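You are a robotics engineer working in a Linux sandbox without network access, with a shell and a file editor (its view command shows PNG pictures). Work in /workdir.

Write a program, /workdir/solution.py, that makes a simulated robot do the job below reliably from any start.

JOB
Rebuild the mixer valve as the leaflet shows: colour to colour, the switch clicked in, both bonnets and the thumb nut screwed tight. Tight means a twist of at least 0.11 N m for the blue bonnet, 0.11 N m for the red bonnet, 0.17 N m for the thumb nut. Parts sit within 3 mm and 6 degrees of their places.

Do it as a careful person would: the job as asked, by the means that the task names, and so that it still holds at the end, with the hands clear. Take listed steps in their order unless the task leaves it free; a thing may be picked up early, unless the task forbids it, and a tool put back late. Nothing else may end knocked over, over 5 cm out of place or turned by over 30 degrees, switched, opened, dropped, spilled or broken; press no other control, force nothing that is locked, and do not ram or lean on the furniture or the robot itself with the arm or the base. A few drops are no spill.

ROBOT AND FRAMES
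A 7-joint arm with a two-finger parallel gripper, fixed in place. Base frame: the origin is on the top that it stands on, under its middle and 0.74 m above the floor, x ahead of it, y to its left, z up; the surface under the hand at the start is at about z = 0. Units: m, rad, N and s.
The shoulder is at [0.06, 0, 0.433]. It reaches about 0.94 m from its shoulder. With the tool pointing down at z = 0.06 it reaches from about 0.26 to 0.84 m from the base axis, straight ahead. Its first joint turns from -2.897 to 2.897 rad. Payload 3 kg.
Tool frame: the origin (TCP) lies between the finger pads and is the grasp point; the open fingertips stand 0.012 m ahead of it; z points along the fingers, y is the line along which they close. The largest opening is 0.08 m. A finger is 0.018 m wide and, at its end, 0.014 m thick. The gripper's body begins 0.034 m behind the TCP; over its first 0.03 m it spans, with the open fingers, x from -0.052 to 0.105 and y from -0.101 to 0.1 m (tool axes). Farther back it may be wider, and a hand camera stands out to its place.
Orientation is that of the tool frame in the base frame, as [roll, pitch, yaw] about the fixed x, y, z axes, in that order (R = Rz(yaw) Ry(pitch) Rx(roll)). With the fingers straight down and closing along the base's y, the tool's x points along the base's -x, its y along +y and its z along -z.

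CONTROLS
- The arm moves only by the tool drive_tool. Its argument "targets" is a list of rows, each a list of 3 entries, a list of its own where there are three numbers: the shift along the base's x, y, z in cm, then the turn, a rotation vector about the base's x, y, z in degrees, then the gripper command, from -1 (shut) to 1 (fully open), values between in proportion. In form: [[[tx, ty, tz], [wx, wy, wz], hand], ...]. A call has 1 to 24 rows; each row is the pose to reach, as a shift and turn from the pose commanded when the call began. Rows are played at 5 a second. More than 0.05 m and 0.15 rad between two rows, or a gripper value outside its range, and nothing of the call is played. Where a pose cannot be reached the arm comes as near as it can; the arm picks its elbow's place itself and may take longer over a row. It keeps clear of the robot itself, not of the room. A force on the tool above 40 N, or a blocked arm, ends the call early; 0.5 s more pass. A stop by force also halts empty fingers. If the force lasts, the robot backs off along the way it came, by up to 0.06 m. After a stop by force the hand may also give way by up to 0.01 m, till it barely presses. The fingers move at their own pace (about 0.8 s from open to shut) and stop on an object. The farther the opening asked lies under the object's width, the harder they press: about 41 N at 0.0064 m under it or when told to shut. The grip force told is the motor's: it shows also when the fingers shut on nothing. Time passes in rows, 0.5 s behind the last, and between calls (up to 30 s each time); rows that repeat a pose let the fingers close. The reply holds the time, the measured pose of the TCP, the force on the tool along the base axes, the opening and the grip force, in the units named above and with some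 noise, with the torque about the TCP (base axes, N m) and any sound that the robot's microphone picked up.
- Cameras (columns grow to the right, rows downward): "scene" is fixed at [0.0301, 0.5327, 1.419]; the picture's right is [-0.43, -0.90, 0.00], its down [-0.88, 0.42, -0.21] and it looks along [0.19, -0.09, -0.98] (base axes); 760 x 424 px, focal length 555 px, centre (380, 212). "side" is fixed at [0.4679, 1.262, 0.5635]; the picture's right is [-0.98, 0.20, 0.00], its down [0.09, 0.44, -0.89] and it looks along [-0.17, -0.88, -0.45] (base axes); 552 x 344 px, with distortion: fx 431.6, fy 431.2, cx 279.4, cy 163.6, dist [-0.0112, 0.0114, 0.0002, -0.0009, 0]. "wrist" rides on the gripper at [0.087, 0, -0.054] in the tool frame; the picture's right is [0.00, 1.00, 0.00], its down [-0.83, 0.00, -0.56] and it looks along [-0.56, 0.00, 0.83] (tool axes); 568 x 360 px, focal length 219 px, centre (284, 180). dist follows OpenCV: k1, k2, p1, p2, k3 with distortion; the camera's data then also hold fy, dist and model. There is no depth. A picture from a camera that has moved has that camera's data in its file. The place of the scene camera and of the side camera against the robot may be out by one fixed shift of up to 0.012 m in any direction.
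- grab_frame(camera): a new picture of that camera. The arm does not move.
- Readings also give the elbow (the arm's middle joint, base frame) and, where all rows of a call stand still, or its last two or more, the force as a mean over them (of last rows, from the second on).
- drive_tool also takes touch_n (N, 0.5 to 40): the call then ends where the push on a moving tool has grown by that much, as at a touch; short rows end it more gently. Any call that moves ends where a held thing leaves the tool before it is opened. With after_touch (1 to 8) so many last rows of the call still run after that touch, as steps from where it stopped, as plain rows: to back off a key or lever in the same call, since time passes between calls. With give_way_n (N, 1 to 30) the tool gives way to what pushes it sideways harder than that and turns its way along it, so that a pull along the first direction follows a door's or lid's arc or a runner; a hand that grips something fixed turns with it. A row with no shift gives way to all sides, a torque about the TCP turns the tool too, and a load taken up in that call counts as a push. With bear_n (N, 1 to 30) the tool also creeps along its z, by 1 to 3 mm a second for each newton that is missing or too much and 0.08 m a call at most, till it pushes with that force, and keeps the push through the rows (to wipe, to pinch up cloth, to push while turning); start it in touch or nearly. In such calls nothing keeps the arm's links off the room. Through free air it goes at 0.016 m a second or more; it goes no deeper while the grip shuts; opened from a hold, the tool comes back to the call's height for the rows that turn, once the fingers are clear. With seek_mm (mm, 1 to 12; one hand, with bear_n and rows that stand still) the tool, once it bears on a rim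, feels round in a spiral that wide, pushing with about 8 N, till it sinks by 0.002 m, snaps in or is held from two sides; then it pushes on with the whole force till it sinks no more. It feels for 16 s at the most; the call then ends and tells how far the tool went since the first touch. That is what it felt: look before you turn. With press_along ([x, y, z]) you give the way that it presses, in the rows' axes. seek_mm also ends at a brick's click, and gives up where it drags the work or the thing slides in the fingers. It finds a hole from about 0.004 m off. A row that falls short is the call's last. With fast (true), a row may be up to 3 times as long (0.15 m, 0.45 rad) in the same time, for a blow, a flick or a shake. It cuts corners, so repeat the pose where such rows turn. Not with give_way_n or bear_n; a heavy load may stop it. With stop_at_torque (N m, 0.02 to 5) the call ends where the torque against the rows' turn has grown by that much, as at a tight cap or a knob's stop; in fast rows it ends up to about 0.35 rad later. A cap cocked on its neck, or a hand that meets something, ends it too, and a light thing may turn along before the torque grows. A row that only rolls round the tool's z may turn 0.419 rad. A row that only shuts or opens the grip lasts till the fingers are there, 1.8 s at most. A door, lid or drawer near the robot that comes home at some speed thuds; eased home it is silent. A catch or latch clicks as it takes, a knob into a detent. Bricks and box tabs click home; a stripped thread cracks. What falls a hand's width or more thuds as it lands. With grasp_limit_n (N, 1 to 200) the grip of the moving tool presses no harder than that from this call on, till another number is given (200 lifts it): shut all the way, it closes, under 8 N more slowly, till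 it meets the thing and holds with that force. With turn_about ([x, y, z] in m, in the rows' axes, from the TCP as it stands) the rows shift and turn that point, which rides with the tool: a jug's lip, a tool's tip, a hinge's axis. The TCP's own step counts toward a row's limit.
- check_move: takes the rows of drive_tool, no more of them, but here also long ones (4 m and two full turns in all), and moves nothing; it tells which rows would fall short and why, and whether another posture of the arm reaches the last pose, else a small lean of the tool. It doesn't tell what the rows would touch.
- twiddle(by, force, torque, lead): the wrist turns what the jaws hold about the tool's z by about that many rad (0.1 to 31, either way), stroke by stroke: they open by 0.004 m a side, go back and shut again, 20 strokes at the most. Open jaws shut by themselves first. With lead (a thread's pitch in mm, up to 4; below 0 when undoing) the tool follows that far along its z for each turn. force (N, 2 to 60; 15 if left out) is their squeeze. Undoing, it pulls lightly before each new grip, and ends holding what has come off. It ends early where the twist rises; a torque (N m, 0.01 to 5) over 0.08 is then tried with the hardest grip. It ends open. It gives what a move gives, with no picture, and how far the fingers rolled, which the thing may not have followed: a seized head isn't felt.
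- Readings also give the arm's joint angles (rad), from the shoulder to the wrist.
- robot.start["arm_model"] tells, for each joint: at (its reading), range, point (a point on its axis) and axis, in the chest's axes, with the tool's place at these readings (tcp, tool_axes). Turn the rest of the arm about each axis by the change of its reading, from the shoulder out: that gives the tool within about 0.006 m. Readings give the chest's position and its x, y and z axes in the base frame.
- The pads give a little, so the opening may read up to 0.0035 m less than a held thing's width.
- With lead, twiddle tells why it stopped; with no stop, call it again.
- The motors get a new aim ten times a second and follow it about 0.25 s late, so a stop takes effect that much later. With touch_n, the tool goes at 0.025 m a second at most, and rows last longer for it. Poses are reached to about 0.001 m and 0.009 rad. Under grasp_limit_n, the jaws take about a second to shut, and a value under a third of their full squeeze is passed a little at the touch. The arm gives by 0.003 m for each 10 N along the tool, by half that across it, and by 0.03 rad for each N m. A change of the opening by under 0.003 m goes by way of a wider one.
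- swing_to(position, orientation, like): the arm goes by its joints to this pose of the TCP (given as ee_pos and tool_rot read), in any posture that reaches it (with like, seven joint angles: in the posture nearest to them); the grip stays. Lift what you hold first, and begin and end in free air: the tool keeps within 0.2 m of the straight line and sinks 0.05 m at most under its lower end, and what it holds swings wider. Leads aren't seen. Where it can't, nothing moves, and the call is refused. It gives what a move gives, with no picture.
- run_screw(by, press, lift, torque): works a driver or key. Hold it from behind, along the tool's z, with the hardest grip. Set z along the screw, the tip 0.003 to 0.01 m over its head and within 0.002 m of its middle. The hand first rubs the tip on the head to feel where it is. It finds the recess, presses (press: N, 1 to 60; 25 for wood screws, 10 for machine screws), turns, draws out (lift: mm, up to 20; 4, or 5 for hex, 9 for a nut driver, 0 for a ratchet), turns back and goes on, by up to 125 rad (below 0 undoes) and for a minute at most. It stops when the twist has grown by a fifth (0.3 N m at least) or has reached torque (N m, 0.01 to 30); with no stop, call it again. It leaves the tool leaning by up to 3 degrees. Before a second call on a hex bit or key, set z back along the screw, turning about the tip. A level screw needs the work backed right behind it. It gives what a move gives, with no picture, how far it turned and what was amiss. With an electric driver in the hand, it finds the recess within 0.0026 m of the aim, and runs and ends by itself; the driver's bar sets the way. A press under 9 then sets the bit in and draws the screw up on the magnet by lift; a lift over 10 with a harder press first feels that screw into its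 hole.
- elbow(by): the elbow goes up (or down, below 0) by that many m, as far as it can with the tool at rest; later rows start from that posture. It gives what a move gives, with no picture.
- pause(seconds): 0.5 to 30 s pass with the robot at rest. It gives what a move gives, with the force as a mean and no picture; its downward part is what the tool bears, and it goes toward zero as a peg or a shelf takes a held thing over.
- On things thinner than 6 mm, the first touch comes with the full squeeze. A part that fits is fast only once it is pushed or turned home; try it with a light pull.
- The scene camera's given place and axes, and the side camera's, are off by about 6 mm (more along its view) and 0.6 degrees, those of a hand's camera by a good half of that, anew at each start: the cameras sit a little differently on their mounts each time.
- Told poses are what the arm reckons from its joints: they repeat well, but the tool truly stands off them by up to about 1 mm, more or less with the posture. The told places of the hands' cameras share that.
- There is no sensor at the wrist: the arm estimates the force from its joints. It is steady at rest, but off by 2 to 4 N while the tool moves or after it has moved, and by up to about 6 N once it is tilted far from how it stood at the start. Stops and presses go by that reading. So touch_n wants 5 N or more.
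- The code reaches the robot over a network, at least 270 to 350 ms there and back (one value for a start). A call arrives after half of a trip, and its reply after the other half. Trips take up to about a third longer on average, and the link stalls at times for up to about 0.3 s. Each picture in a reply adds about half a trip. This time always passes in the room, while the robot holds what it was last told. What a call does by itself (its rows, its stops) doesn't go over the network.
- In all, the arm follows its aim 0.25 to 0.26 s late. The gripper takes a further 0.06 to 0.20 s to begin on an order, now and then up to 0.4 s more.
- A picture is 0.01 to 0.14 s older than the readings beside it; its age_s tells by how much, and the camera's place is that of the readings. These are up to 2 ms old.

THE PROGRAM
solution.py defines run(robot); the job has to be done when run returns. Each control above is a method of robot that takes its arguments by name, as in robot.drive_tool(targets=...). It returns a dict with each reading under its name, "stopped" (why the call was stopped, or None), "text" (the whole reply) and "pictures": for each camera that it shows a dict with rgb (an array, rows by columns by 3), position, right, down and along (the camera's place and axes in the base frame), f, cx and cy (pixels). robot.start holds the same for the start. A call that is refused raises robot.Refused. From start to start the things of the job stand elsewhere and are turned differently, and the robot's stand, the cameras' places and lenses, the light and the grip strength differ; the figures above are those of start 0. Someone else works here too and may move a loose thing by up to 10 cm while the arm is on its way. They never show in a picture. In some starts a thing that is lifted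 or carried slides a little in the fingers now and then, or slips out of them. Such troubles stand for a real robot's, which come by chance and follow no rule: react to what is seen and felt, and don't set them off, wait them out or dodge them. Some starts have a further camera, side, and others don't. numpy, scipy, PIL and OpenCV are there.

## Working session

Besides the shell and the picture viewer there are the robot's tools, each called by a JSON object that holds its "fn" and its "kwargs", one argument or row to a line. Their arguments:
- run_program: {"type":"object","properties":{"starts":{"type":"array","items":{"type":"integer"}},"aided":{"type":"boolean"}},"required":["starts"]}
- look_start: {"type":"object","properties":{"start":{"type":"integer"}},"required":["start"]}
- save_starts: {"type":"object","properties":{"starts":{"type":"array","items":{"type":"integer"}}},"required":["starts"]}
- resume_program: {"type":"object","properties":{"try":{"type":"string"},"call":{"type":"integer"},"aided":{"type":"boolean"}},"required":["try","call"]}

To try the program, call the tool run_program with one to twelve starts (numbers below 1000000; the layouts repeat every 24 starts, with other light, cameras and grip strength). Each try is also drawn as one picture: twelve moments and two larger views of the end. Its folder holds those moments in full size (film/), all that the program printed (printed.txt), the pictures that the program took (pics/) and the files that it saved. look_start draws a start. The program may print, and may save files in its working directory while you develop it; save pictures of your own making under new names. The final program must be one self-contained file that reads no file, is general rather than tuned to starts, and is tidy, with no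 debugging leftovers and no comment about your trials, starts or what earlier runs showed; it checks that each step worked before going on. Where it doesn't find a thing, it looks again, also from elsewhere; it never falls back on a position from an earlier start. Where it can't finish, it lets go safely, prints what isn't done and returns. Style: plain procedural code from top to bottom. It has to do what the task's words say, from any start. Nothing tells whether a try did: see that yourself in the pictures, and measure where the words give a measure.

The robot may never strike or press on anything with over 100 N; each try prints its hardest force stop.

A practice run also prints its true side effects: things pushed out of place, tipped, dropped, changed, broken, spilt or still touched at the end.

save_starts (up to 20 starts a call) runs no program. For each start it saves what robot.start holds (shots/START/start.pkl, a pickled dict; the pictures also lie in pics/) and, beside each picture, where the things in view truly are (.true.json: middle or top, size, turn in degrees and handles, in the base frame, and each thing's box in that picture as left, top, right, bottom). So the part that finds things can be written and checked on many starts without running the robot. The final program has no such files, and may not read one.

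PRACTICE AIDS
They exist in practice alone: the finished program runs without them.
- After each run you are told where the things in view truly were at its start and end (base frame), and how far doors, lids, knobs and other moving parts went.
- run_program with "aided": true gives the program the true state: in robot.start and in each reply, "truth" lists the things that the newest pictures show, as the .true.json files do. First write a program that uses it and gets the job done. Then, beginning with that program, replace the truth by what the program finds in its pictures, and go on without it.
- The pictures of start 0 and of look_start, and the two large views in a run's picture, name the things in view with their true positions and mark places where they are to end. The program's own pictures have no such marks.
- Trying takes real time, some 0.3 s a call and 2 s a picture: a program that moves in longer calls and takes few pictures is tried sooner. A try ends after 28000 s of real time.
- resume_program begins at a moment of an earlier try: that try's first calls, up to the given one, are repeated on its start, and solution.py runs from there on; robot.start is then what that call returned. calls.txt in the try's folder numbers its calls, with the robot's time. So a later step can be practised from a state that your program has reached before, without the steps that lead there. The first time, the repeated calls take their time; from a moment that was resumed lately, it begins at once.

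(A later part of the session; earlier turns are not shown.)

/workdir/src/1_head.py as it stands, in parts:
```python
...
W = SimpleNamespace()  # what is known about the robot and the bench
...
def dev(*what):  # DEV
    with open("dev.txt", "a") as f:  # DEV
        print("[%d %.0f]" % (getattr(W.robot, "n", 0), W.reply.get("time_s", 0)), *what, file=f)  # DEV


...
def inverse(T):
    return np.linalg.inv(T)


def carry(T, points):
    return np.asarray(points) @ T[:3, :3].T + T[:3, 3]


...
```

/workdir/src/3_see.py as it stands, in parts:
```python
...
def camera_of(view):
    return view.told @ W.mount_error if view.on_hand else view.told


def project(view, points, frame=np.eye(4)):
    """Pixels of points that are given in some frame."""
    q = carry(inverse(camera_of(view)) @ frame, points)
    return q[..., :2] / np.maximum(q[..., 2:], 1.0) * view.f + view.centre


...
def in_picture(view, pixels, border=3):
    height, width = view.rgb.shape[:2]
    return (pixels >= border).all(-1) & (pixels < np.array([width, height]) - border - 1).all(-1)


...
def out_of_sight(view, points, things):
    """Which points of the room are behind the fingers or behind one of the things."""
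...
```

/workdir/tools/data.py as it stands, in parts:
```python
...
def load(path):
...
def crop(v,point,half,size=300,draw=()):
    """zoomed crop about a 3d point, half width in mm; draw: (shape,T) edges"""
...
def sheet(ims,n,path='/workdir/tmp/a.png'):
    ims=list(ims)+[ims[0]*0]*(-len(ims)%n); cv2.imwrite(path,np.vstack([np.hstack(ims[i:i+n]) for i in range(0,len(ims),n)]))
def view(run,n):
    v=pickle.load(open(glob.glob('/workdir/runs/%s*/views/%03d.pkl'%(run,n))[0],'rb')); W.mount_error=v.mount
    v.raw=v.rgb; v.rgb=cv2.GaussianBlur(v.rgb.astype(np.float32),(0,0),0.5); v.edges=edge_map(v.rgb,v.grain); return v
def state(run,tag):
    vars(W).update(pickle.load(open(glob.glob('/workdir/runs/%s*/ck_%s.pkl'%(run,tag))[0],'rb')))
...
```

```bash
cd /workdir; for s in 7 9 10; do echo "--- $s"; grep -v "in hand\|  !\|between\|  carr" runs/023_start$s/dev.txt | cut -c1-330 | tail -n +4; done
```

```text
--- 7
[28 49] == DROP tile
[31 81]   there tile [ 0.89 -0.5  -0.01] match 0.90 doubt 2.0
[35 88]   shut 9.2 38.2 [ 0.1 -0.1 -1.1]
[53 113]   found [('tile', array([392.32, 166.59,   0.52]), array([0., 0., 1.]), 3.2)] knocked [] missing [] [(3.2, 'tile', array([392., 167.,   1.]), array([0., 0., 1.])), (17.4, 'tile', array([519.,  70.,   4.]), array([-1.,  0.,  0.])), (23.9, 'tile', array([279., 137.,  22.]), array([0.53, 0.85, 0.  ])), (27.6, 'tile', array
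[53 113]   truth [('cola tile', array([391., 167.,  14.]), 0)]
[53 113] == DROP piston
[56 125]   there piston [-0.07 -0.13 -0.  ] match 0.85 doubt 1.9
[60 132]   shut 10.8 38.1 [-1.5 -0.8 -1.2]
[76 158]   found [('piston', array([429.29, 303.81,   6.35]), array([ 0.28, -0.96,  0.  ]), 0.5)] knocked [] missing [] [(0.5, 'piston', array([429., 304.,   6.]), array([ 0.28, -0.96,  0.  ])), (46.1, 'piston', array([354., 363.,   6.]), array([-1.  ,  0.01,  0.  ])), (47.5, 'piston', array([319., 363.,   6.]), array([1.  , 0.0
[76 158]   truth [('white piston', array([701., 252.,   9.]), 0), ('white piston', array([431., 295.,   6.]), 90)]
[76 158] restage piston [(6.3, 8.9, array([0.67, 0.58, 0.  , 2.4 , 0.  , 0.16, 0.39]), array([ 0.,  0., -1.]), array([ 0.28, -0.96,  0.  ]))]
[79 167]   there piston [-0.49  0.21 -0.  ] match 0.71 doubt 1.4
[83 174]   shut 17.0 38.7 [-0.7 -0.3 -0.1]
[87 184]   down True [0.36 0.8  0.18] [-0.1 -0.5 -0.5]
[99 202]   found [('piston', array([418.32, 303.  ,   6.19]), array([-0.24,  0.97,  0.  ]), 0.5)] knocked [] missing [] [(0.5, 'piston', array([418., 303.,   6.]), array([-0.24,  0.97,  0.  ])), (51.1, 'piston', array([529., 197.,   6.]), array([0.07, 1.  , 0.  ])), (61.1, 'piston', array([512., 209.,   6.]), array([ 1.  , -0.03
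[99 202]   truth [('white piston', array([701., 252.,   9.]), 0), ('white piston', array([415., 312.,   6.]), 90)]
[99 202] restage piston [(6.2, 5.5, array([ 1.03,  0.87, -0.03,  1.82, -0.61,  1.21, -0.36]), array([ 0.18, -0.75, -0.64]), array([0., 0., 1.]))]
[103 212]   there piston [-0.81  0.82 -0.  ] match 0.74 doubt 0.7
[107 219]   shut 10.5 37.8 [ 1.4 -0.7 -1.1]
[112 232]   down False [-0.07 -0.01  0.27] [-3.  -0.3  3.7]
[125 255]   found [('piston', array([417.19, 327.06,  -0.64]), array([0., 0., 1.]), 0.4)] knocked [] missing [] [(0.4, 'piston', array([417., 327.,  -1.]), array([0., 0., 1.])), (55.9, 'piston', array([556., 209.,   5.]), array([-1.  ,  0.01,  0.  ])), (64.6, 'piston', array([532., 209.,   5.]), array([-1.  ,  0.03,  0.  ])), (7
[125 255]   truth [('white piston', array([701., 252.,   9.]), 0), ('white piston', array([417., 327.,   9.]), 0)]
[125 255] == DROP tube
[128 262]   there tube [-0.69  1.    0.01] match 0.58 doubt 2.0
[132 269]   shut 16.2 37.9 [-1.9  0.  -0.9]
[151 296]   found [('tube', array([248.91, 255.86,   8.63]), array([ 1.  , -0.09,  0.  ]), 6.0)] knocked [] missing [] [(6.0, 'tube', array([249., 256.,   9.]), array([ 1.  , -0.09,  0.  ])), (7.7, 'tube', array([281., 253.,   9.]), array([-0.99,  0.11,  0.  ])), (9.5, 'tube', array([281., 253.,   9.]), array([-0.99,  0.11,  0. 
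[151 296]   truth [('brass tube', array([795.,  95.,  19.]), 0), ('brass tube', array([268., 254.,   9.]), 90)]
[151 296] restage tube [(7.6, 9.1, array([ 0.92,  0.47, -0.15,  2.8 , -0.52, -0.14, -0.18]), array([ 0.,  0., -1.]), array([ 1.  , -0.09,  0.  ]))]
[154 305]   there tube [ 0.26 -0.88 -0.02] match 0.61 doubt 8.7
[158 312]   shut 37.0 37.9 [-0.2 -1.9  0.6]
[162 323]   down False [0.33 0.   0.05] [-1.7 -0.7  5.3]
[174 340]   found [('tube', array([269.01, 311.06,   9.15]), array([ 0.62, -0.79,  0.  ]), 5.8)] knocked [] missing [] [(5.8, 'tube', array([269., 311.,   9.]), array([ 0.62, -0.79,  0.  ]))]
[174 340]   truth [('brass tube', array([795.,  95.,  19.]), 0), ('brass tube', array([280., 296.,   9.]), 90)]
[174 340] restage tube [(6.7, 6.1, array([-0.36,  0.83,  0.69,  2.68, -0.55,  0.01, -1.47]), array([-0.32,  0.41, -0.86]), array([ 0., -0.,  1.]))]
[177 348]   there tube [-0.91  0.97 -0.01] match 0.73 doubt 8.9
[181 355]   shut 15.9 38.3 [-3.3  1.  -0.7]
[186 368]   down False [ 0.16 -0.4  -1.62] [0.9 0.5 0.5]
[198 388]   found [('tube', array([280.43, 295.86,  -0.7 ]), array([0., 0., 1.]), 1.5)] knocked [] missing [] [(1.5, 'tube', array([280., 296.,  -1.]), array([0., 0., 1.])), (1.5, 'tube', array([280., 296.,  -1.]), array([0., 0., 1.])), (55.6, 'tube', array([279., 141.,   9.]), array([0.53, 0.85, 0.  ])), (70.5, 'tube', array([3
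[198 388]   truth [('brass tube', array([795.,  95.,  19.]), 0), ('brass tube', array([280., 296.,  19.]), 0)]
[198 388] == DROP nut
[202 397]   there nut [-0.21  0.06 -0.02] match 0.80 doubt 3.0
[206 404]   shut 23.5 37.7 [-0.4  0.7 -0.3]
[221 434]   found [('nut', array([790.4 ,  81.22,  -2.58]), array([0., 0., 1.]), 0.9), ('tube', array([807.58,  99.28,  -0.59]), array([0., 0., 1.]), 2.0)] knocked ['tube'] missing [] [(0.9, 'nut', array([790.,  81.,  -3.]), array([0., 0., 1.])), (2.0, 'tube', array([808.,  99.,  -1.]), array([0., 0., 1.])), (20.4, 'nut', array(
[221 434]   truth []
[221 434] END
--- 9
[32 51] == DROP switch
[32 51] restage switch [(7.7, 4.7, array([-1.18,  0.76,  0.61,  2.82, -0.49, -0.16, -1.44]), array([ 0.15,  0.48, -0.87]), array([0., 0., 1.]))]
[36 88]   there switch [-0.2  -1.5  -0.01] match 0.62 doubt 5.6
[40 95]   shut 11.299999999999999 28.8 [ 0.4 -1.5  0.2]
[45 110]   down True [-0.09  0.27  2.1 ] [ 0.4 -0.1  0.9]
[51 118]   there switch [ 1.89 -3.92 -0.01] match 0.67 doubt 5.5
[55 125]   shut 11.299999999999999 29.6 [ 0.6 -0.7 -0.5]
[70 149]   found [('switch', array([338.3 , 255.73,   5.42]), array([-0.56, -0.83,  0.  ]), 2.6)] knocked [] missing [] [(2.6, 'switch', array([338., 256.,   5.]), array([-0.56, -0.83,  0.  ])), (15.1, 'switch', array([342., 254.,   5.]), array([-0.54, -0.84,  0.  ])), (48.1, 'switch', array([480., 140.,   6.]), array([0.01, 1. 
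[70 149]   truth []
[70 149] restage switch [(5.4, 8.3, array([ 0.74,  0.49, -0.  ,  2.72, -0.  , -0.06, -1.81]), array([ 0.,  0., -1.]), array([-0.56, -0.83,  0.  ]))]
[73 162]   there switch [ 0.    0.18 -0.  ] match 0.75 doubt 2.6
[77 169]   shut 21.1 28.9 [ 0.2  1.9 -0.4]
[81 180]   down False [ 0.33 -0.49 -0.44] [-1.1  0.4  2.2]
[93 197]   found [('switch', array([349.87, 301.63,   6.01]), array([ 0.2 , -0.98,  0.  ]), 3.0)] knocked [] missing [] [(3.0, 'switch', array([350., 302.,   6.]), array([ 0.2 , -0.98,  0.  ])), (4.4, 'switch', array([350., 302.,   6.]), array([ 0.2 , -0.98,  0.  ])), (65.4, 'switch', array([303., 324.,   1.]), array([0., 0., 1.
[93 197]   truth []
[93 197] restage switch [(6.0, 4.8, array([-0.32,  0.83,  0.59,  2.66, -0.51, -0.23, -1.17]), array([-0.1 ,  0.5 , -0.86]), array([ 0., -0.,  1.]))]
[97 211]   there switch [ 0.68 -1.56 -0.03] match 0.62 doubt 23.3
[101 218]   shut 26.9 29.0 [-0.1 -0.2 -0.8]
[105 229]   down True [-0.41  0.44  1.93] [-2.2  2.7  3.9]
[117 249]   found [('switch', array([351.35, 274.64,   0.06]), array([0., 0., 1.]), 0.1)] knocked [] missing [] [(0.1, 'switch', array([351., 275.,   0.]), array([0., 0., 1.])), (0.2, 'switch', array([351., 275.,  -0.]), array([0., 0., 1.])), (48.7, 'switch', array([483., 141.,   6.]), array([0., 1., 0.])), (53.2, 'switch', arra
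[117 249]   truth []
[117 249] == DROP core
[120 261]   there core [-0.38 -0.95 -0.01] match 0.64 doubt 1.6
[124 268]   shut 10.5 29.0 [ 1.9 -0.2  0.8]
[139 295]   found [] knocked [] missing ['core'] [(11.9, 'core', array([363., 281.,   6.]), array([-0.8 , -0.61,  0.  ])), (26.8, 'core', array([325., 142.,   6.]), array([-0.89, -0.46,  0.  ])), (30.0, 'core', array([500., 158.,   5.]), array([-1.,  0.,  0.])), (30.3, 'core', array([481., 158.,   5.]), array([1.  , 0.01, 0.  ])
[151 316]   found [] knocked [] missing ['core'] [(22.6, 'core', array([477.,  75.,   6.]), array([1., 0., 0.])), (22.8, 'core', array([443.,  39.,   6.]), array([0.03, 1.  , 0.  ])), (23.0, 'core', array([443.,  40.,   6.]), array([0.03, 1.  , 0.  ])), (27.7, 'core', array([446.,  40.,   6.]), array([-0.11, -0.99,  0.  ]))]
[181 372]   found [('core', array([476.09, -12.51,  29.92]), array([ 0.,  0., -1.]), 9.5)] knocked [] missing [] [(9.5, 'core', array([476., -13.,  30.]), array([ 0.,  0., -1.])), (10.0, 'core', array([488., -12.,   6.]), array([1.  , 0.01, 0.  ])), (14.4, 'core', array([ 600., -135.,    6.]), array([ 1.  , -0.08,  0.  ])), (14.
[181 372]   truth [('steel core', array([719., 226.,  15.]), 0), ('steel core', array([ 526.,  787., -734.]), 90)]
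[181 372] restage core [(0.7, -9.1, array([-0.25,  0.53,  0.08,  2.41,  1.03,  0.53,  0.4 ]), array([-0.  ,  0.48, -0.88]), array([ 0.,  0., -1.]))]
[185 398]   there core [-0.14  5.95  0.  ] match 0.00 doubt 249.4
[185 398] TROUBLE the core is no longer where it was
[204 427]   found [] knocked [] missing ['core'] [(20.8, 'core', array([530.,  61.,   5.]), array([1.  , 0.06, 0.  ])), (31.2, 'core', array([471.,   1.,   6.]), array([-1.  , -0.02,  0.  ])), (31.6, 'core', array([503., -13.,   5.]), array([-1.  ,  0.01,  0.  ])), (34.9, 'core', array([ 591., -134.,    6.]), array([ 1.  , -0.08
[219 458]   found [('core', array([ 600.67, -134.76,    6.35]), array([ 1.  , -0.09,  0.  ]), 15.4)] knocked [] missing [] [(15.4, 'core', array([ 601., -135.,    6.]), array([ 1.  , -0.09,  0.  ])), (19.2, 'core', array([ 210., -105.,    6.]), array([ 1.  , -0.07,  0.  ])), (21.0, 'core', array([573., 228.,   7.]), array([0.03,
[219 458]   truth [('steel core', array([719., 226.,  15.]), 0), ('steel core', array([ 526.,  787., -734.]), 90)]
[219 458] restage yoke [(7.7, 10.4, array([-0.07,  0.79, -0.  ,  1.9 , -0.  ,  0.45, -3.16]), array([ 0.,  0., -1.]), array([0., 0., 1.]))]
[222 471]   there yoke [-0.56 -0.18  0.  ] match 0.74 doubt 0.7
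[226 478]   shut 25.7 29.2 [ 0.1  0.  -1.7]
[230 486]   down True [ 0.71 -0.28  0.02] [-1.  -0.7  1.7]
[232 490]   truth [('steel core', array([719., 226.,  15.]), 0), ('steel core', array([ 526.,  787., -734.]), 90)]
[232 490] restage blue coil [(7.9, 8.8, array([-0.2 ,  0.62,  0.03,  2.14,  0.37,  0.79, -2.81]), array([-0.31,  0.33, -0.89]), array([0., 0., 1.]))]
[235 498]   there blue coil [0.04 0.51 0.  ] match 0.67 doubt 2.6
[239 504]   shut 28.9 29.2 [-2.  -0.8 -1.7]
[243 515]   down False [0.73 0.31 0.24] [-0.2  0.   1. ]
[245 518]   truth [('steel core', array([719., 226.,  15.]), 0), ('steel core', array([ 526.,  787., -734.]), 90)]
[245 518] restage blue coil [(12.0, 10.8, array([-0.13,  0.88, -0.  ,  1.66, -0.  ,  0.61, -2.74]), array([ 0.,  0., -1.]), array([0., 0., 1.]))]
[248 522]   there blue coil [ 2.11 -0.84 -0.03] match 0.72 doubt 1.0
[252 530]   shut 28.9 29.2 [ 1.1 -0.8  0.7]
[256 538]   down False [ 0.35  0.11 -0.42] [-0.9 -0.6  2.2]
[258 541]   truth [('steel core', array([719., 226.,  15.]), 0), ('steel core', array([ 526.,  787., -734.]), 90)]
[258 541] restage blue coil [(12.0, 11.0, array([-0.13,  0.88, -0.  ,  1.66, -0.  ,  0.61, -2.74]), array([ 0.,  0., -1.]), array([0., 0., 1.]))]
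[261 544]   there blue coil [ 0.88  0.55 -0.03] match 0.71 doubt 0.9
[265 551]   shut 28.9 28.7 [-0.1 -0.6 -0.6]
[269 559]   down False [ 0.15 -0.56 -0.24] [ 0.4 -0.2  4.6]
[271 563]   truth [('steel core', array([719., 226.,  15.]), 0), ('steel core', array([ 526.,  787., -734.]), 90)]
[271 563] restage blue coil [(12.0, 11.0, array([-0.13,  0.88, -0.  ,  1.66, -0.  ,  0.61, -2.74]), array([ 0.,  0., -1.]), array([0., 0., 1.]))]
[274 567]   there blue coil [ 3.06  3.65 -0.02] match 0.77 doubt 0.9
[278 574]   shut 28.9 28.8 [-1.1  1.2  0.1]
[282 582]   down False [ 0.57  0.49 -0.34] [-2.9 -0.8  2.3]
[284 585]   truth [('steel core', array([719., 226.,  15.]), 0), ('steel core', array([ 526.,  787., -734.]), 90)]
[284 585] restage blue coil [(12.0, 11.0, array([-0.13,  0.88, -0.  ,  1.66, -0.  ,  0.61, -2.74]), array([ 0.,  0., -1.]), array([0., 0., 1.]))]
[287 589]   there blue coil [ 0.73  0.33 -0.02] match 0.73 doubt 1.3
[291 595]   shut 28.9 29.3 [-0.1 -0.5 -0.8]
[295 603]   down False [ 0.13 -0.15 -0.  ] [-0.4 -1.1  1.5]
[297 607] == DROP red bonnet
[301 614]   there red bonnet [ 1.01 -0.62  0.01] match 0.58 doubt 1.9
[305 621]   shut 26.5 29.0 [-0.1  0.1  1.9]
[320 651]   found [] knocked [] missing ['red bonnet'] [(76.7, 'red bonnet', array([484., 124.,  17.]), array([-0.01,  1.  , -0.08]))]
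[334 677]   found [] knocked [] missing ['red bonnet'] [(64.6, 'red bonnet', array([177.,  43.,  16.]), array([ 0.86, -0.51, -0.08])), (66.5, 'red bonnet', array([479., 150.,  40.]), array([ 0.,  0., -1.])), (70.7, 'red bonnet', array([174.,  33.,  16.]), array([ 0.97, -0.25, -0.08])), (72.7, 'red bonnet', array([560.,  60.,  17
[363 734]   found [] knocked [] missing ['red bonnet'] [(22.2, 'red bonnet', array([364., -42.,  40.]), array([ 0., -0., -1.])), (43.3, 'red bonnet', array([878., 320.,  17.]), array([-0.01,  1.  , -0.08])), (49.8, 'red bonnet', array([ 591., -129.,   17.]), array([-0.05, -1.  , -0.08])), (56.4, 'red bonnet', array([ 287., -103.
[363 734] TROUBLE the red bonnet is not to be found
[363 734] GAVE UP the red bonnet is not to be found
[366 749] == DROP spring
[369 754]   there spring [ 0.93 -1.57  0.  ] match 0.77 doubt 3.0
[373 760]   shut 10.9 29.1 [ 0.1 -0.4 -0.3]
[389 796]   found [('spring', array([434.31, 283.61,   5.66]), array([-0.8, -0.6,  0. ]), 1.5)] knocked [] missing [] [(1.5, 'spring', array([434., 284.,   6.]), array([-0.8, -0.6,  0. ])), (8.0, 'spring', array([302., 192.,   6.]), array([0.03, 1.  , 0.  ])), (9.7, 'spring', array([355., 291.,   6.]), array([-0.72, -0.7 ,  0.  
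[389 796]   truth [('flow spring', array([426., 278.,   6.]), 90), ('steel core', array([ 526.,  787., -734.]), 90), ('red bonnet', array([ 612.,  799., -725.]), 94)]
[389 796] restage spring [(5.9, 8.4, array([ 0.65,  0.57, -0.  ,  2.44, -0.  ,  0.13, -3.14]), array([ 0.,  0., -1.]), array([-0.8, -0.6,  0. ]))]
[392 804]   there spring [-0.07 -0.63 -0.  ] match 0.62 doubt 0.6
[396 811]   shut 10.5 29.2 [-0.7 -1.6  3.5]
[400 821]   down False [ 0.47  0.29 -0.27] [-1.1 -1.7  4.3]
[413 844]   found [('spring', array([435.26, 275.75,   6.11]), array([-1. ,  0.1,  0. ]), 0.3)] knocked [] missing [] [(0.3, 'spring', array([435., 276.,   6.]), array([-1. ,  0.1,  0. ])), (6.1, 'spring', array([570., 226.,   6.]), array([-0.25,  0.97,  0.  ])), (9.6, 'spring', array([302., 205.,  -1.]), array([0., 0., 1.])), (
[413 844]   truth [('flow spring', array([425., 277.,   6.]), 90), ('steel core', array([ 526.,  787., -734.]), 90), ('red bonnet', array([ 612.,  799., -725.]), 94)]
[413 844] restage spring [(5.0, 1.6, array([ 1.43,  0.8 , -0.37,  2.56,  0.66, -0.42,  0.66]), array([ 0.51, -0.05, -0.86]), array([0., 0., 1.]))]
[416 854]   there spring [-1.32 -0.48 -0.  ] match 0.69 doubt 0.2
[420 861]   shut 0.0 22.7 [ 1.  -0.2  0.2]
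[434 887]   found [('spring', array([474.23, 262.86,   5.33]), array([ 0.13, -0.99,  0.  ]), 0.9)] knocked [] missing [] [(0.9, 'spring', array([474., 263.,   5.]), array([ 0.13, -0.99,  0.  ])), (5.4, 'spring', array([567., 229.,   6.]), array([0.28, 0.96, 0.  ])), (7.2, 'spring', array([325., 150.,   6.]), array([-0.64,  0.77,
[434 887]   truth [('flow spring', array([863., 126.,   9.]), 0), ('flow spring', array([475., 255.,   6.]), 90), ('steel core', array([ 526.,  787., -734.]), 90), ('red bonnet', array([ 612.,  799., -725.]), 94)]
[434 887] restage spring [(5.5, 8.0, array([ 0.82,  0.62, -0.19,  2.33,  0.51,  0.23,  1.62]), array([ 0.,  0., -1.]), array([ 0.13, -0.99,  0.  ]))]
[437 894]   there spring [-0.47  0.04 -0.  ] match 0.61 doubt 1.5
[441 901]   shut 10.9 29.5 [ 1.1 -0.8  0. ]
[446 915]   down False [ 0.63  0.22 -0.76] [-0.8 -1.7  2.1]
[458 935]   found [('spring', array([481.54, 278.56,   5.66]), array([-0.99, -0.12,  0.  ]), 0.2)] knocked [] missing [] [(0.2, 'spring', array([482., 279.,   6.]), array([-0.99, -0.12,  0.  ])), (4.8, 'spring', array([571., 245.,   5.]), array([-0.25, -0.97,  0.  ])), (11.4, 'spring', array([508., 145.,   6.]), array([0.02, 1. 
[458 935]   truth [('flow spring', array([472., 278.,   6.]), 90), ('steel core', array([ 526.,  787., -734.]), 90), ('red bonnet', array([ 612.,  799., -725.]), 94)]
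[458 935] restage spring [(5.9, 8.4, array([ 0.59,  0.61, -0.  ,  2.32, -0.  ,  0.21,  0.47]), array([ 0.,  0., -1.]), array([-0.99, -0.12,  0.  ]))]
[461 944]   there spring [ 0.11 -0.   -0.  ] match 0.62 doubt 0.3
[465 951]   shut 10.9 28.6 [ 0.4  0.9 -1.2]
[469 960]   down False [-0.13  0.23 -0.39] [-0.4 -1.1  2.1]
[481 976]   found [('spring', array([462.21, 278.46,   5.52]), array([ 0.97, -0.26,  0.  ]), 1.3)] knocked [] missing [] [(1.3, 'spring', array([462., 278.,   6.]), array([ 0.97, -0.26,  0.  ])), (11.8, 'spring', array([563., 240.,   5.]), array([0.99, 0.14, 0.  ])), (15.0, 'spring', array([353., 269.,   6.]), array([0.51, 0.86,
[481 976]   truth [('flow spring', array([470., 277.,   6.]), 90), ('steel core', array([ 526.,  787., -734.]), 90), ('red bonnet', array([ 612.,  799., -725.]), 94)]
[481 976] restage spring [(5.7, 8.4, array([ 0.59,  0.61, -0.  ,  2.33, -0.  ,  0.2 , -0.72]), array([ 0.,  0., -1.]), array([ 0.97, -0.26,  0.  ]))]
[484 984]   there spring [ 0.04  0.16 -0.  ] match 0.52 doubt 3.0
[488 991]   shut 17.9 28.9 [-0.4  0.2  0.5]
[492 1001]   down False [ 0.67 -0.39 -0.53] [-2.5 -2.1  1.6]
[505 1024]   found [('spring', array([480.28, 277.75,   5.33]), array([-0.99, -0.14,  0.  ]), 0.6)] knocked [] missing [] [(0.6, 'spring', array([480., 278.,   5.]), array([-0.99, -0.14,  0.  ])), (4.0, 'spring', array([478., 277.,   5.]), array([-0.99, -0.11,  0.  ])), (10.3, 'spring', array([365., 274.,   6.]), array([-1.  ,  
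[505 1024]   truth [('flow spring', array([471., 277.,   6.]), 90), ('steel core', array([ 526.,  787., -734.]), 90), ('red bonnet', array([ 612.,  799., -725.]), 94)]
[505 1024] restage spring [(5.5, 8.1, array([ 0.59,  0.61, -0.  ,  2.33, -0.  ,  0.2 , -2.69]), array([ 0.,  0., -1.]), array([-0.99, -0.14,  0.  ]))]
[508 1033]   there spring [-0.23  0.18 -0.  ] match 0.67 doubt 0.8
[512 1040]   shut 10.9 29.1 [-0.1 -1.  -1.3]
[516 1050]   down False [ 0.92  0.25 -1.1 ] [ 0.1 -0.9  0.8]
[528 1069]   found [('spring', array([480.01, 272.04,   5.68]), array([-0.81,  0.58,  0.  ]), 2.3)] knocked [] missing [] [(2.3, 'spring', array([480., 272.,   6.]), array([-0.81,  0.58,  0.  ])), (9.6, 'spring', array([574., 226.,   6.]), array([0.43, 0.9 , 0.  ])), (26.2, 'spring', array([363., 323.,   6.]), array([ 0.04, -1. 
[528 1069]   truth [('flow spring', array([472., 278.,   6.]), 90), ('steel core', array([ 526.,  787., -734.]), 90), ('red bonnet', array([ 612.,  799., -725.]), 94)]
[528 1069] restage spring [(5.9, 5.7, array([ 1.02,  0.71, -0.12,  2.2 , -1.37,  0.82, -0.32]), array([ 0.63, -0.45, -0.64]), array([-0., -0.,  1.]))]
[531 1076]   there spring [-0.02  0.38 -0.  ] match 0.65 doubt 3.3
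[535 1083]   shut 10.9 28.9 [-1.6  0.8 -0.6]
[540 1097]   down False [-0.28  0.21 -0.77] [-1.1 -0.6 -1.6]
[552 1114]   found [('spring', array([469.07, 277.17,   0.4 ]), array([0., 0., 1.]), 0.3)] knocked [] missing [] [(0.3, 'spring', array([469., 277.,   0.]), array([0., 0., 1.])), (4.3, 'spring', array([566., 229.,   6.]), array([0.41, 0.91, 0.  ])), (5.3, 'spring', array([573., 245.,   6.]), array([ 0.28, -0.96,  0.  ])), (13.4,
[552 1114]   truth [('flow spring', array([468., 278.,   9.]), 180), ('steel core', array([ 526.,  787., -734.]), 90), ('red bonnet', array([ 612.,  799., -725.]), 94)]
[552 1114] END
--- 10
[32 55] == DROP tile
[32 55] restage tile [(5.6, 3.7, array([ 0.59,  0.59, -0.02,  2.56,  0.03,  0.87, -0.02]), array([-0.66, -0.4 , -0.64]), array([0., 0., 1.]))]
[35 90]   there tile [-1.8  -0.48 -0.01] match 0.72 doubt 6.0
[39 97]   shut 9.4 27.5 [ 2.9  0.5 -0.3]
[43 108]   down False [-0.15  0.26 -1.14] [ 2.3 -0.3  4.4]
[48 115]   there tile [ 0.75 -0.34 -0.01] match 0.76 doubt 6.3
[52 122]   shut 9.4 28.2 [ 0.6 -0.4  0.8]
[67 144]   found [('tile', array([349.11, 217.37,  -0.05]), array([0., 0., 1.]), 2.2)] knocked [] missing [] [(2.2, 'tile', array([349., 217.,  -0.]), array([0., 0., 1.])), (2.2, 'tile', array([349., 217.,  -0.]), array([0., 0., 1.])), (2.6, 'tile', array([349., 217.,  -0.]), array([0., 0., 1.])), (41.6, 'tile', array([489.,  88
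[67 144]   truth [('cola tile', array([349., 217.,  14.]), 0)]
[67 144] == DROP piston
[70 158]   there piston [-0.44 -1.22 -0.  ] match 0.58 doubt 5.6
[74 165]   shut 11.0 27.8 [-0.2  0.9 -1.1]
[91 197]   found [('piston', array([619.77, 187.58,   5.7 ]), array([0.85, 0.52, 0.  ]), 1.1)] knocked [] missing [] [(1.1, 'piston', array([620., 188.,   6.]), array([0.85, 0.52, 0.  ])), (48.1, 'piston', array([681., 120.,   6.]), array([-0.67, -0.74,  0.  ])), (49.1, 'piston', array([652., 125.,   7.]), array([0.7 , 0.72, 0. 
[91 197]   truth [('white piston', array([627., 191.,   6.]), 90), ('white piston', array([203.,  11.,   9.]), 0)]
[91 197] restage piston [(4.1, 5.0, array([ 0.37,  1.11, -0.01,  1.21, -0.09,  1.36, -3.28]), array([-0.44, -0.27, -0.86]), array([0., 0., 1.]))]
[94 205]   there piston [ 0.89  1.62 -0.01] match 0.56 doubt 4.2
[98 212]   shut 10.6 27.9 [0.3 0.5 0.1]
[103 226]   down False [0.16 0.21 0.8 ] [ 0.8 -1.8  5.7]
[117 250]   found [('piston', array([634.94, 199.41,  -1.05]), array([0., 0., 1.]), 2.6)] knocked [] missing [] [(2.6, 'piston', array([635., 199.,  -1.]), array([0., 0., 1.])), (40.8, 'piston', array([675., 124.,   6.]), array([-0.93, -0.36,  0.  ])), (48.5, 'piston', array([653., 115.,   6.]), array([ 0.79, -0.61,  0.  ])), (6
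[117 250]   truth [('white piston', array([635., 198.,   9.]), 0), ('white piston', array([203.,  11.,   9.]), 0)]
[117 250] == DROP tube
[120 257]   there tube [ 1.97 -0.61 -0.01] match 0.64 doubt 6.2
[124 265]   shut 16.6 28.2 [-0.7  0.8  0.6]
[140 298]   found [] knocked [] missing ['tube'] [(40.1, 'tube', array([665., 125.,  -1.]), array([0., 0., 1.])), (51.2, 'tube', array([554.,  21.,   8.]), array([ 0.01, -1.  ,  0.  ])), (60.9, 'tube', array([526.,  47.,   8.]), array([1.  , 0.03, 0.  ])), (65.8, 'tube', array([555., -17.,   9.]), array([-0.01, -1.  ,  0.  ]))]
[154 327]   found [('tube', array([544.83,  47.22,   6.82]), array([-1.  , -0.02,  0.  ]), 10.7)] knocked [] missing [] [(10.7, 'tube', array([545.,  47.,   7.]), array([-1.  , -0.02,  0.  ])), (13.1, 'tube', array([545.,  47.,   7.]), array([-1.  , -0.01,  0.  ])), (13.1, 'tube', array([545.,  47.,   7.]), array([-1.  , -0.01, 
[154 327]   truth [('brass tube', array([532.,  46.,   9.]), 90), ('brass tube', array([308.,  53.,  19.]), 0)]
[154 327] restage blue coil [(8.4, 9.0, array([-0.02,  0.7 , -0.04,  1.96,  0.19,  0.83,  0.19]), array([-0.33,  0.13, -0.94]), array([0., 0., 1.]))]
[157 347]   there blue coil [-1.16  0.21 -0.01] match 0.59 doubt 16.8
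[161 354]   shut 29.3 28.4 [-0.5  1.4  0. ]
[165 363]   down False [ 0.16  0.49 -1.66] [ 0.4  1.1 -0.7]
[167 367]   truth [('brass tube', array([532.,  46.,   9.]), 90), ('brass tube', array([308.,  53.,  19.]), 0)]
[167 367] restage blue bonnet [(5.8, 7.7, array([ 0.19,  0.62, -0.  ,  2.18, -0.  ,  0.35, -2.95]), array([ 0.,  0., -1.]), array([0., 0., 1.]))]
[170 376]   there blue bonnet [-0.4  -0.69  0.01] match 0.50 doubt 10.8
[174 384]   shut 26.599999999999998 27.5 [-0.1 -0.7  0.1]
[178 393]   down False [ 0.25 -0.16  0.18] [-1.3  0.   4.6]
[180 397]   truth [('brass tube', array([532.,  46.,   9.]), 90), ('brass tube', array([308.,  53.,  19.]), 0)]
[180 397] restage blue coil [(12.0, 10.9, array([ 0.03,  0.74, -0.  ,  1.94, -0.  ,  0.46, -3.24]), array([ 0.,  0., -1.]), array([0., 0., 1.]))]
[183 403]   there blue coil [ 1.78  0.13 -0.02] match 0.56 doubt 5.9
[187 411]   shut 28.8 28.4 [-2.4  0.5  1. ]
[191 420]   down False [ 0.1   0.25 -0.04] [-0.4 -0.2  3.2]
[193 423]   truth [('brass tube', array([532.,  46.,   9.]), 90), ('brass tube', array([308.,  53.,  19.]), 0)]
[193 423] restage blue coil [(12.0, 11.0, array([ 0.03,  0.74, -0.  ,  1.94, -0.  ,  0.46, -3.24]), array([ 0.,  0., -1.]), array([0., 0., 1.]))]
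[196 428]   there blue coil [ 0.62  0.42 -0.03] match 0.52 doubt 7.2
[200 435]   shut 28.8 27.9 [ 0.3 -0.4  0.7]
[204 443]   down False [-0.79  0.06 -0.32] [-1.6  0.6  2.5]
[206 447]   truth [('brass tube', array([532.,  46.,   9.]), 90), ('brass tube', array([308.,  53.,  19.]), 0)]
[206 447] restage blue coil [(12.0, 11.0, array([ 0.03,  0.74, -0.  ,  1.94, -0.  ,  0.46, -3.24]), array([ 0.,  0., -1.]), array([0., 0., 1.]))]
[209 451]   there blue coil [ 0.39  0.53 -0.03] match 0.53 doubt 6.4
[213 458]   shut 28.8 28.3 [ 0.4 -0.1  0.9]
[217 467]   down False [ 0.32 -0.08 -0.08] [-0.9  1.8  3.7]
[219 470]   truth [('brass tube', array([532.,  46.,   9.]), 90), ('brass tube', array([308.,  53.,  19.]), 0)]
[219 470] restage blue coil [(12.0, 11.0, array([ 0.03,  0.74, -0.  ,  1.94, -0.  ,  0.46, -3.24]), array([ 0.,  0., -1.]), array([0., 0., 1.]))]
[222 475]   there blue coil [ 0.93  0.23 -0.03] match 0.53 doubt 8.8
[226 482]   shut 28.8 27.8 [-0.6  1.2  0.2]
[230 490]   down False [-0.24 -0.53  0.02] [-1.2  1.9  2.8]
[232 494] == DROP nut
[232 494] restage nut [(7.8, 7.2, array([ 0.11,  1.2 , -0.06,  1.21, -0.28,  0.37, -2.48]), array([ 0.38, -0.12, -0.92]), array([0., 0., 1.]))]
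[235 499]   there nut [-0.28 -0.83 -0.01] match 0.62 doubt 8.1
[239 506]   shut 23.5 27.8 [-2.  -0.3  1.1]
[243 517]   down False [ 0.55 -0.16  0.66] [-2.1 -0.6  4.5]
[248 523]   there nut [ 0.03 -0.73 -0.01] match 0.63 doubt 10.3
[252 531]   shut 23.8 27.8 [-0.3  1.3  1.2]
[269 560]   found [('nut', array([788.48,  58.25,  -2.03]), array([0., 0., 1.]), 1.3)] knocked [] missing [] [(1.3, 'nut', array([788.,  58.,  -2.]), array([0., 0., 1.])), (1.4, 'nut', array([788.,  58.,  -2.]), array([0., 0., 1.])), (2.5, 'nut', array([789.,  58.,  14.]), array([ 0.,  0., -1.])), (62.3, 'nut', array([656., 123.
[269 560]   truth [('brass tube', array([532.,  46.,   9.]), 90)]
[269 560] restage blue coil [(12.0, 10.9, array([ 0.03,  0.74, -0.  ,  1.94, -0.  ,  0.46,  1.73]), array([ 0.,  0., -1.]), array([0., 0., 1.]))]
[272 569]   there blue coil [-0.73  0.33 -0.01] match 0.55 doubt 4.2
[276 576]   shut 29.5 28.0 [-1.5  0.   0.9]
[280 585]   down False [-0.02  0.67  0.06] [-1.1  0.1  2.4]
[282 588]   truth [('brass tube', array([532.,  46.,   9.]), 90)]
[282 588] restage blue coil [(12.0, 11.0, array([ 0.03,  0.74, -0.  ,  1.94, -0.  ,  0.46,  1.73]), array([ 0.,  0., -1.]), array([0., 0., 1.]))]
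[285 593]   there blue coil [ 0.22  1.04 -0.02] match 0.52 doubt 5.9
[289 600]   shut 29.5 28.1 [1.3 0.5 0.2]
[293 608]   down False [ 0.26 -0.39  0.09] [-1.4  0.8  1.8]
[295 611]   truth [('brass tube', array([532.,  46.,   9.]), 90)]
[295 611] restage blue coil [(12.0, 11.0, array([ 0.03,  0.74, -0.  ,  1.94, -0.  ,  0.46,  1.73]), array([ 0.,  0., -1.]), array([0., 0., 1.]))]
[298 616]   there blue coil [ 0.32  0.34 -0.03] match 0.51 doubt 6.7
[302 622]   shut 29.5 27.7 [-0.8 -1.4  0. ]
[306 631]   down False [ 0.28 -0.01 -0.15] [-1.6  0.7  3.8]
[308 634]   truth [('brass tube', array([532.,  46.,   9.]), 90)]
[308 634] restage blue coil [(12.0, 11.0, array([ 0.03,  0.74, -0.  ,  1.94, -0.  ,  0.46,  1.73]), array([ 0.,  0., -1.]), array([0., 0., 1.]))]
[311 638]   there blue coil [ 0.37  0.58 -0.03] match 0.47 doubt 6.5
[315 646]   shut 29.5 27.6 [-0.1 -0.6  1.8]
[319 654]   down False [ 0.07  0.05 -0.14] [1.1 1.  2.2]
[321 657]   truth [('brass tube', array([532.,  46.,   9.]), 90)]
[321 657] restage blue coil [(12.0, 11.0, array([ 0.03,  0.74, -0.  ,  1.94, -0.  ,  0.46,  1.73]), array([ 0.,  0., -1.]), array([0., 0., 1.]))]
[324 662]   there blue coil [-0.38  0.54 -0.02] match 0.54 doubt 4.0
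[328 669]   shut 29.5 27.6 [0.7 0.4 2.5]
[332 677]   down False [ 0.63 -0.27  0.06] [0.1 0.2 3.7]
[334 680]   truth [('brass tube', array([532.,  46.,   9.]), 90)]
[334 680] restage blue coil [(12.0, 11.0, array([ 0.03,  0.74, -0.  ,  1.94, -0.  ,  0.46,  1.73]), array([ 0.,  0., -1.]), array([0., 0., 1.]))]
[337 684]   there blue coil [ 1.16 -0.06 -0.03] match 0.47 doubt 4.8
[341 692]   shut 29.5 27.7 [0.1 0.6 1.6]
[345 700]   down False [ 0.4   0.31 -0.15] [-0.1 -0.1  2. ]
[347 703] END
```

```bash
cd /workdir && cat > tools/show.sh <<'E'
#!/bin/bash
# show.sh run_dir: compact log
grep -v "in hand\|  !\|between\|  carr\|  down" $1/dev.txt | tail -n +${2:-4} | sed -E 's/array\(//g; s/\]\)/]/g; s/, +/,/g; s/\[ +/[/g; s/ +,/,/g; s/ +/ /g; s/(missing \[[^]]*\]).*/\1/; s/(shut [0-9]+\.[0-9]).*/\1/; s/there ([a-z ]*)\[[^]]*\]/there \1/' | cut -c1-${3:-170}
E
chmod +x tools/show.sh; for s in 11 12; do echo "--- $s"; tools/show.sh runs/023_start$s | grep -v "truth.*-7[23]" | head -60; done; echo --- 8;  tools/show.sh runs/023_start8 | grep "DROP\|found\|TROUB\|restage" | head -36
```

```text
--- 11
[32 54] == DROP yoke
[32 54] restage yoke [(7.1,3.7,[0.06,0.89,-0.51,2.15,0.47,-0.02,-2.55],[0.07,-0.42,-0.91],[0.,0.,1.])]
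[36 90] there yoke  match 0.74 doubt 1.7
[40 97] shut 25.8
[42 101] slip at [-236.59 -39.85 -32.75] after 3.7 s
[42 101] TROUBLE the yoke slipped out of the fingers
[57 126] found [('yoke',[540.33,-358.86,-0.52],[0.,0.,1.],0.4)] knocked [] missing []
[57 126] restage yoke [(8.1,9.7,[-0.6,0.72,-0.,2.04,0.04,0.4,0.69],[-0.01,0.02,-1. ],[0.,0.,1.])]
[60 146] there yoke  match 0.75 doubt 1.2
[64 153] shut 25.8
[73 167] there yoke  match 0.73 doubt 0.7
[77 174] shut 25.8
[94 202] found [('blue bonnet',[535.11,-244.35,0.51],[0.,0.,1.],0.1),('yoke',[564.92,-309.,-0.03],[0.,0.,1.],0.7)] knocked ['blue bonnet'] missing []
[94 202] truth [('steel yoke',[564.,-309.,9.],0)]
[94 202] == DROP sleeve
[97 222] there sleeve  match 0.78 doubt 3.1
[101 228] shut 18.0
[117 256] found [('sleeve',[594.6,-59.34,10.19],[0.72,-0.7,0. ],2.5)] knocked [] missing []
[117 256] truth [('ceramic sleeve',[604.,-70.,10.],90),('ceramic sleeve',[450.,-48.,15.],0)]
[117 256] restage sleeve [(6.9,7.9,[-0.25,0.9,0.02,1.64,0.28,1.1,-2.8 ],[-0.37,0.36,-0.86],[0.,-0.,1.])]
[120 263] there sleeve  match 0.58 doubt 0.9
[124 270] shut 17.7
[142 309] found [('sleeve',[604.16,-67.78,0.12],[0.,0.,1.],0.4)] knocked [] missing []
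[142 309] truth [('ceramic sleeve',[603.,-68.,15.],180),('ceramic sleeve',[450.,-48.,15.],0)]
[142 309] == DROP blue coil
[142 309] restage blue coil [(8.2,8.2,[-0.52,0.68,0.01,2.04,0.21,0.97,0.17],[-0.35,0.4,-0.85],[0.,0.,1.])]
[146 330] there blue coil  match 0.59 doubt 13.6
[150 337] shut 29.3
[159 355] there blue coil  match 0.73 doubt 2.8
[163 362] shut 28.7
[178 392] found [('blue coil',[549.24,-15.09,15.17],[0.99,-0.12,0. ],6.1)] knocked [] missing []
[178 392] truth [('ceramic sleeve',[603.,-68.,15.],180),('blue coil',[564.,-17.,15.],90)]
[178 392] restage blue coil [(11.0,8.8,[-0.05,0.83,0.,1.75,0.04,1.1,-3.1 ],[-0.51,0.06,-0.86],[-0.,0.,1.])]
[182 402] there blue coil  match 0.71 doubt 1.3
[186 409] shut 28.7
[203 449] found [('blue coil',[548.48,-19.99,0.15],[0.,0.,1.],0.6)] knocked [] missing []
[203 449] truth [('ceramic sleeve',[603.,-68.,15.],180),('blue coil',[547.,-20.,16.],0)]
[203 449] == DROP switch
[203 449] restage switch [(7.8,7.6,[0.15,0.43,-0.07,2.77,-0.17,0.49,-3.17],[-0.51,-0.15,-0.85],[0.,0.,1.])]
[207 461] there switch  match 0.74 doubt 7.7
[211 468] shut 11.2
[220 488] there switch  match 0.67 doubt 0.7
[224 495] shut 11.0
[241 522] found [('switch',[443.66,52.63,-0.02],[0.,0.,1.],0.6)] knocked [] missing []
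[241 522] truth [('ceramic sleeve',[603.,-68.,15.],180)]
[241 522] END
--- 12
[34 52] == DROP switch
[38 86] there switch  match 0.61 doubt 12.4
[42 93] shut 11.2
[59 127] found [('switch',[435.39,224.83,1.04],[0.,0.,1.],0.4)] knocked [] missing []
[59 127] truth []
[59 127] == DROP core
[62 137] there core  match 0.59 doubt 19.2
[66 144] shut 11.0
[81 175] found [('core',[600.74,88.99,6.44],[0.98,-0.18,0. ],4.8)] knocked [] missing []
[81 175] truth [('steel core',[615.,85.,6.],90),('steel core',[267.,14.,15.],0)]
[81 175] restage core [(4.9,4.5,[0.09,0.97,0.01,1.49,0.14,1.21,-2.95],[-0.51,0.09,-0.86],[-0.,-0.,1.])]
[84 187] there core  match 0.67 doubt 4.7
[88 194] shut 11.0
[107 228] found [('core',[650.87,92.5,-0.18],[0.,0.,1.],3.3)] knocked [] missing []
[107 228] truth [('steel core',[650.,92.,15.],0),('steel core',[267.,14.,15.],0)]
[107 228] == DROP red bonnet
[107 228] restage red bonnet [(7.2,5.5,[0.21,0.45,-0.04,2.85,0.04,-0.33,0.14],[0.17,-0.,-0.99],[0.,0.,1.])]
[111 244] there red bonnet  match 0.58 doubt 4.0
[115 250] shut 26.5
[124 269] there red bonnet  match 0.55 doubt 2.4
[128 276] shut 26.8
[147 305] found [('red bonnet',[645.28,147.83,16.74],[0.78,0.62,-0.08],2.1)] knocked [] missing []
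[147 305] truth [('red bonnet',[660.,159.,15.],94)]
[147 305] restage red bonnet [(11.8,7.4,[0.18,1.16,0.24,1.11,-0.4,1.43,-3.31],[-0.4,-0.32,-0.86],[0.07,0.05,1. ])]
[150 318] there red bonnet  match 0.66 doubt 1.1
[154 326] shut 30.8
[173 364] found [('red bonnet',[665.44,172.97,1. ],[0.,0.,1.],0.6)] knocked [] missing []
[173 364] truth [('red bonnet',[665.,172.,20.],0)]
[173 364] == DROP spring
[177 376] there spring  match 0.69 doubt 1.7
[181 382] shut 11.0
[199 416] found [('spring',[528.78,271.61,5.51],[-0.01,-1.,0. ],11.6)] knocked [] missing []
[199 416] restage spring [(5.7,8.4,[0.51,0.67,0.,2.18,0.,0.29,-2.63],[0.,0.,-1.],[-0.01,-1.,0. ])]
[202 426] there spring  match 0.34 doubt 21.9
[206 432] shut 0.0
[223 458] found [('spring',[549.28,286.68,5.83],[-0.01,-1.,0. ],19.6)] knocked ['sleeve'] missing ['sleeve']
[223 458] restage spring [(4.2,4.4,[0.63,0.71,-0.21,2.09,1.49,0.6,-2.45],[0.,0.51,-0.86],[-0.,0.,1.])]
[227 468] there spring  match 0.35 doubt 105.6
[227 468] TROUBLE the spring is no longer where it was
[242 492] found [('spring',[676.54,204.64,6.02],[-0.38,-0.93,0. ],18.7)] knocked ['sleeve'] missing ['sleeve']
[242 492] restage spring [(3.7,2.1,[0.51,1.42,-0.04,0.69,-0.41,1.64,-0.59],[-0.26,-0.63,-0.73],[-0.38,-0.93,0. ])]
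[245 503] there spring  match 0.24 doubt 30.3
[249 510] shut 0.0
[265 535] found [('spring',[611.79,253.,6.23],[-0.01,1.,0. ],21.4)] knocked ['sleeve'] missing ['sleeve']
[265 535] restage spring [(6.4,5.7,[0.72,1.2,-0.04,1.16,-0.6,1.45,-0.6 ],[0.,-0.77,-0.64],[-0.,0.,1.])]
[268 544] there spring  match 0.41 doubt 11.6
[272 550] shut 0.0
[288 576] found [('sleeve',[483.53,124.52,0.31],[0.,0.,1.],3.2),('spring',[720.02,252.51,5.33],[0.,1.,0.],10.2)] knocked ['sleeve'] missing []
[288 576] restage spring [(5.5,8.3,[0.38,1.02,0.,1.42,0.,0.7,-2.76],[0.,0.,-1.],[0.,1.,0.])]
[291 586] there spring  match 0.33 doubt 16.4
[295 593] shut 0.0
[311 615] found [('spring',[712.55,271.08,5.26],[0.,-1.,0.],13.5)] knocked [] missing []
[311 615] restage spring [(5.5,5.9,[0.2,0.98,0.09,1.56,0.82,0.63,-2.01],[-0.,0.51,-0.86],[-0.,0.,1.])]
[314 623] there spring  match 0.27 doubt 29.4
[318 630] shut 0.0
[322 636] END
--- 8
[32 52] == DROP yoke
[55 115] found [('yoke',[684.47,-20.71,17.02],[-0.,0.,-1.],0.2)] knocked [] missing []
[55 115] restage yoke [(6.0,6.9,[-0.07,1.22,0.01,1.,0.07,1.46,-3.02],[-0.5,0.11,-0.86],[0.98,-0.22,-0. ])]
[79 171] found [('yoke',[665.91,-53.7,16.8 ],[0.,0.,-1.],0.2)] knocked [] missing []
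[79 171] restage yoke [(5.7,5.0,[0.18,1.24,-0.04,1.08,-0.55,1.52,-0.58],[-0.44,-0.63,-0.64],[0.58,0.82,-0. ])]
[103 231] found [('yoke',[705.85,35.82,16.64],[0.,0.,-1.],0.4)] knocked [] missing []
[103 231] restage yoke [(5.6,5.4,[-0.14,0.87,0.08,1.75,0.87,0.64,-2.19],[0.11,0.5,-0.86],[-0.21,-0.98,0. ])]
[127 293] found [('yoke',[701.44,-13.55,15.72],[0.,0.,-1.],0.0)] knocked [] missing []
[127 293] restage yoke [(4.7,3.9,[0.28,1.15,-0.06,1.28,-0.76,1.28,-0.69],[-0.15,-0.76,-0.64],[0.19,0.98,0. ])]
[152 349] found [('yoke',[685.79,36.69,17.78],[-0.,0.,-1.],0.4)] knocked [] missing []
[152 349] restage yoke [(4.8,5.8,[-0.14,0.92,0.05,1.63,0.63,0.88,-2.36],[-0.11,0.5,-0.86],[0.21,-0.98,-0. ])]
[175 408] found [('yoke',[670.62,-15.83,17.32],[0.,0.,-1.],0.1)] knocked [] missing []
[175 408] restage yoke [(6.1,8.4,[-0.03,0.79,0.,1.91,0.,0.45,-1.41],[0.,0.,-1.],[0.,0.,-1.])]
[198 465] found [('yoke',[680.35,5.34,16.25],[-0.,0.,-1.],0.3)] knocked [] missing []
[198 465] == DROP sleeve
[224 524] found [('sleeve',[568.86,212.67,9.37],[-0.51,0.86,0. ],3.5)] knocked [] missing []
[224 524] restage yoke [(4.1,4.0,[-0.18,0.92,0.05,1.63,0.61,0.9,-2.39],[-0.11,0.5,-0.86],[0.21,-0.98,-0. ])]
[249 575] found [('yoke',[653.31,-39.55,16.99],[0.,0.,-1.],0.2)] knocked [] missing []
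[249 575] restage sleeve [(5.9,5.0,[0.76,0.83,-0.05,1.92,-1.08,0.98,-0.48],[0.4,-0.66,-0.64],[-0.,-0.,1.])]
[275 635] found [('sleeve',[560.63,227.64,-0.22],[0.,0.,1.],0.4)] knocked [] missing []
[275 635] restage blue coil [(12.0,10.5,[-0.06,0.65,-0.,2.14,-0.,0.35,-2.42],[0.,0.,-1.],[0.,0.,1.])]
[288 664] restage yoke [(7.5,9.9,[-0.07,0.76,0.,1.97,0.,0.41,-1.07],[0.,0.,-1.],[0.,0.,-1.])]
[314 706] found [('yoke',[664.97,-13.97,15.86],[0.,0.,-1.],0.1)] knocked [] missing []
[314 706] restage yoke [(4.8,4.0,[0.24,1.25,-0.04,1.06,-0.53,1.54,-0.56],[-0.42,-0.65,-0.64],[0.55,0.84,0. ])]
[339 767] found [('yoke',[656.31,36.66,17.29],[-0.,0.,-1.],0.3)] knocked [] missing []
[339 767] restage yoke [(6.2,6.4,[-0.26,1.01,0.05,1.54,0.8,1.19,0.6 ],[-0.16,0.75,-0.64],[0.21,-0.98,-0. ])]
[363 824] found [('yoke',[674.28,84.5,16.94],[0.,0.,-1.],0.4)] knocked [] missing []
[363 824] == DROP blue coil
[389 875] found [('blue coil',[657.6,163.59,15.13],[-0.4,0.92,0. ],7.2)] knocked [] missing []
[389 875] restage yoke [(3.3,1.7,[-0.06,0.82,0.09,1.86,0.96,0.58,-2.25],[0.09,0.51,-0.86],[-0.17,-0.99,-0. ])]
[414 927] found [('yoke',[653.54,-7.92,17.4 ],[0.,0.,-1.],0.1)] knocked [] missing []
[414 927] restage blue coil [(8.7,7.2,[0.61,0.94,-0.06,1.67,-1.02,1.02,-0.63],[0.31,-0.71,-0.64],[-0.,-0.,1.])]
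[439 993] found [('blue coil',[652.74,182.36,0.15],[0.,0.,1.],0.6)] knocked [] missing []
[439 993] restage yoke [(6.3,6.0,[0.25,1.19,-0.04,1.16,-0.54,1.5,-0.54],[-0.41,-0.65,-0.64],[0.53,0.85,0. ])]
[464 1041] found [('yoke',[674.15,54.22,16.35],[0.,0.,-1.],0.2)] knocked [] missing []
[464 1041] restage yoke [(5.3,5.1,[-0.23,0.91,0.07,1.77,1.16,0.93,0.6 ],[0.13,0.76,-0.64],[-0.17,-0.99,-0. ])]
```

```bash
cd /workdir && cat > tmp/t22.py <<'E'
import sys; sys.path.insert(0,'/workdir/tools')
from data import *
ims=[]
for run,name,half in (('023_start7','white piston',15),('023_start10','white piston',15),('023_start11','ceramic sleeve',22),('023_start11','blue coil',26),('023_start10','brass tube',70)):
    L=[]
    for f in glob.glob('runs/%s/views/*.pkl'%run):
        v=pickle.load(open(f,'rb')); W.mount_error=v.mount
        for x in v.truth['things'] if isinstance(v.truth,dict) else v.truth or []:
            c=np.array(x['centre'])*1000
            if x['name']==name and x['tilt']==90 and in_picture(v,project(v,c),30) and not out_of_sight(v,c[None],[])[0]: L.append((carry(inverse(camera_of(v)),c)[2],f,c))
    for s,f,c in sorted(L,key=lambda a:a[0])[:(6 if half>50 else 3)]:
        v=view(run,int(f.split('/')[-1][:-4])); ims.append(crop(v,c,half,256))
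sheet(ims,6)
state('023_start10','s'); print(carry(inverse(W.valve.pose),[532,46,9]))
E
python3 tmp/t22.py
```

```text
[-31.53 -72.81 -79.98]
```

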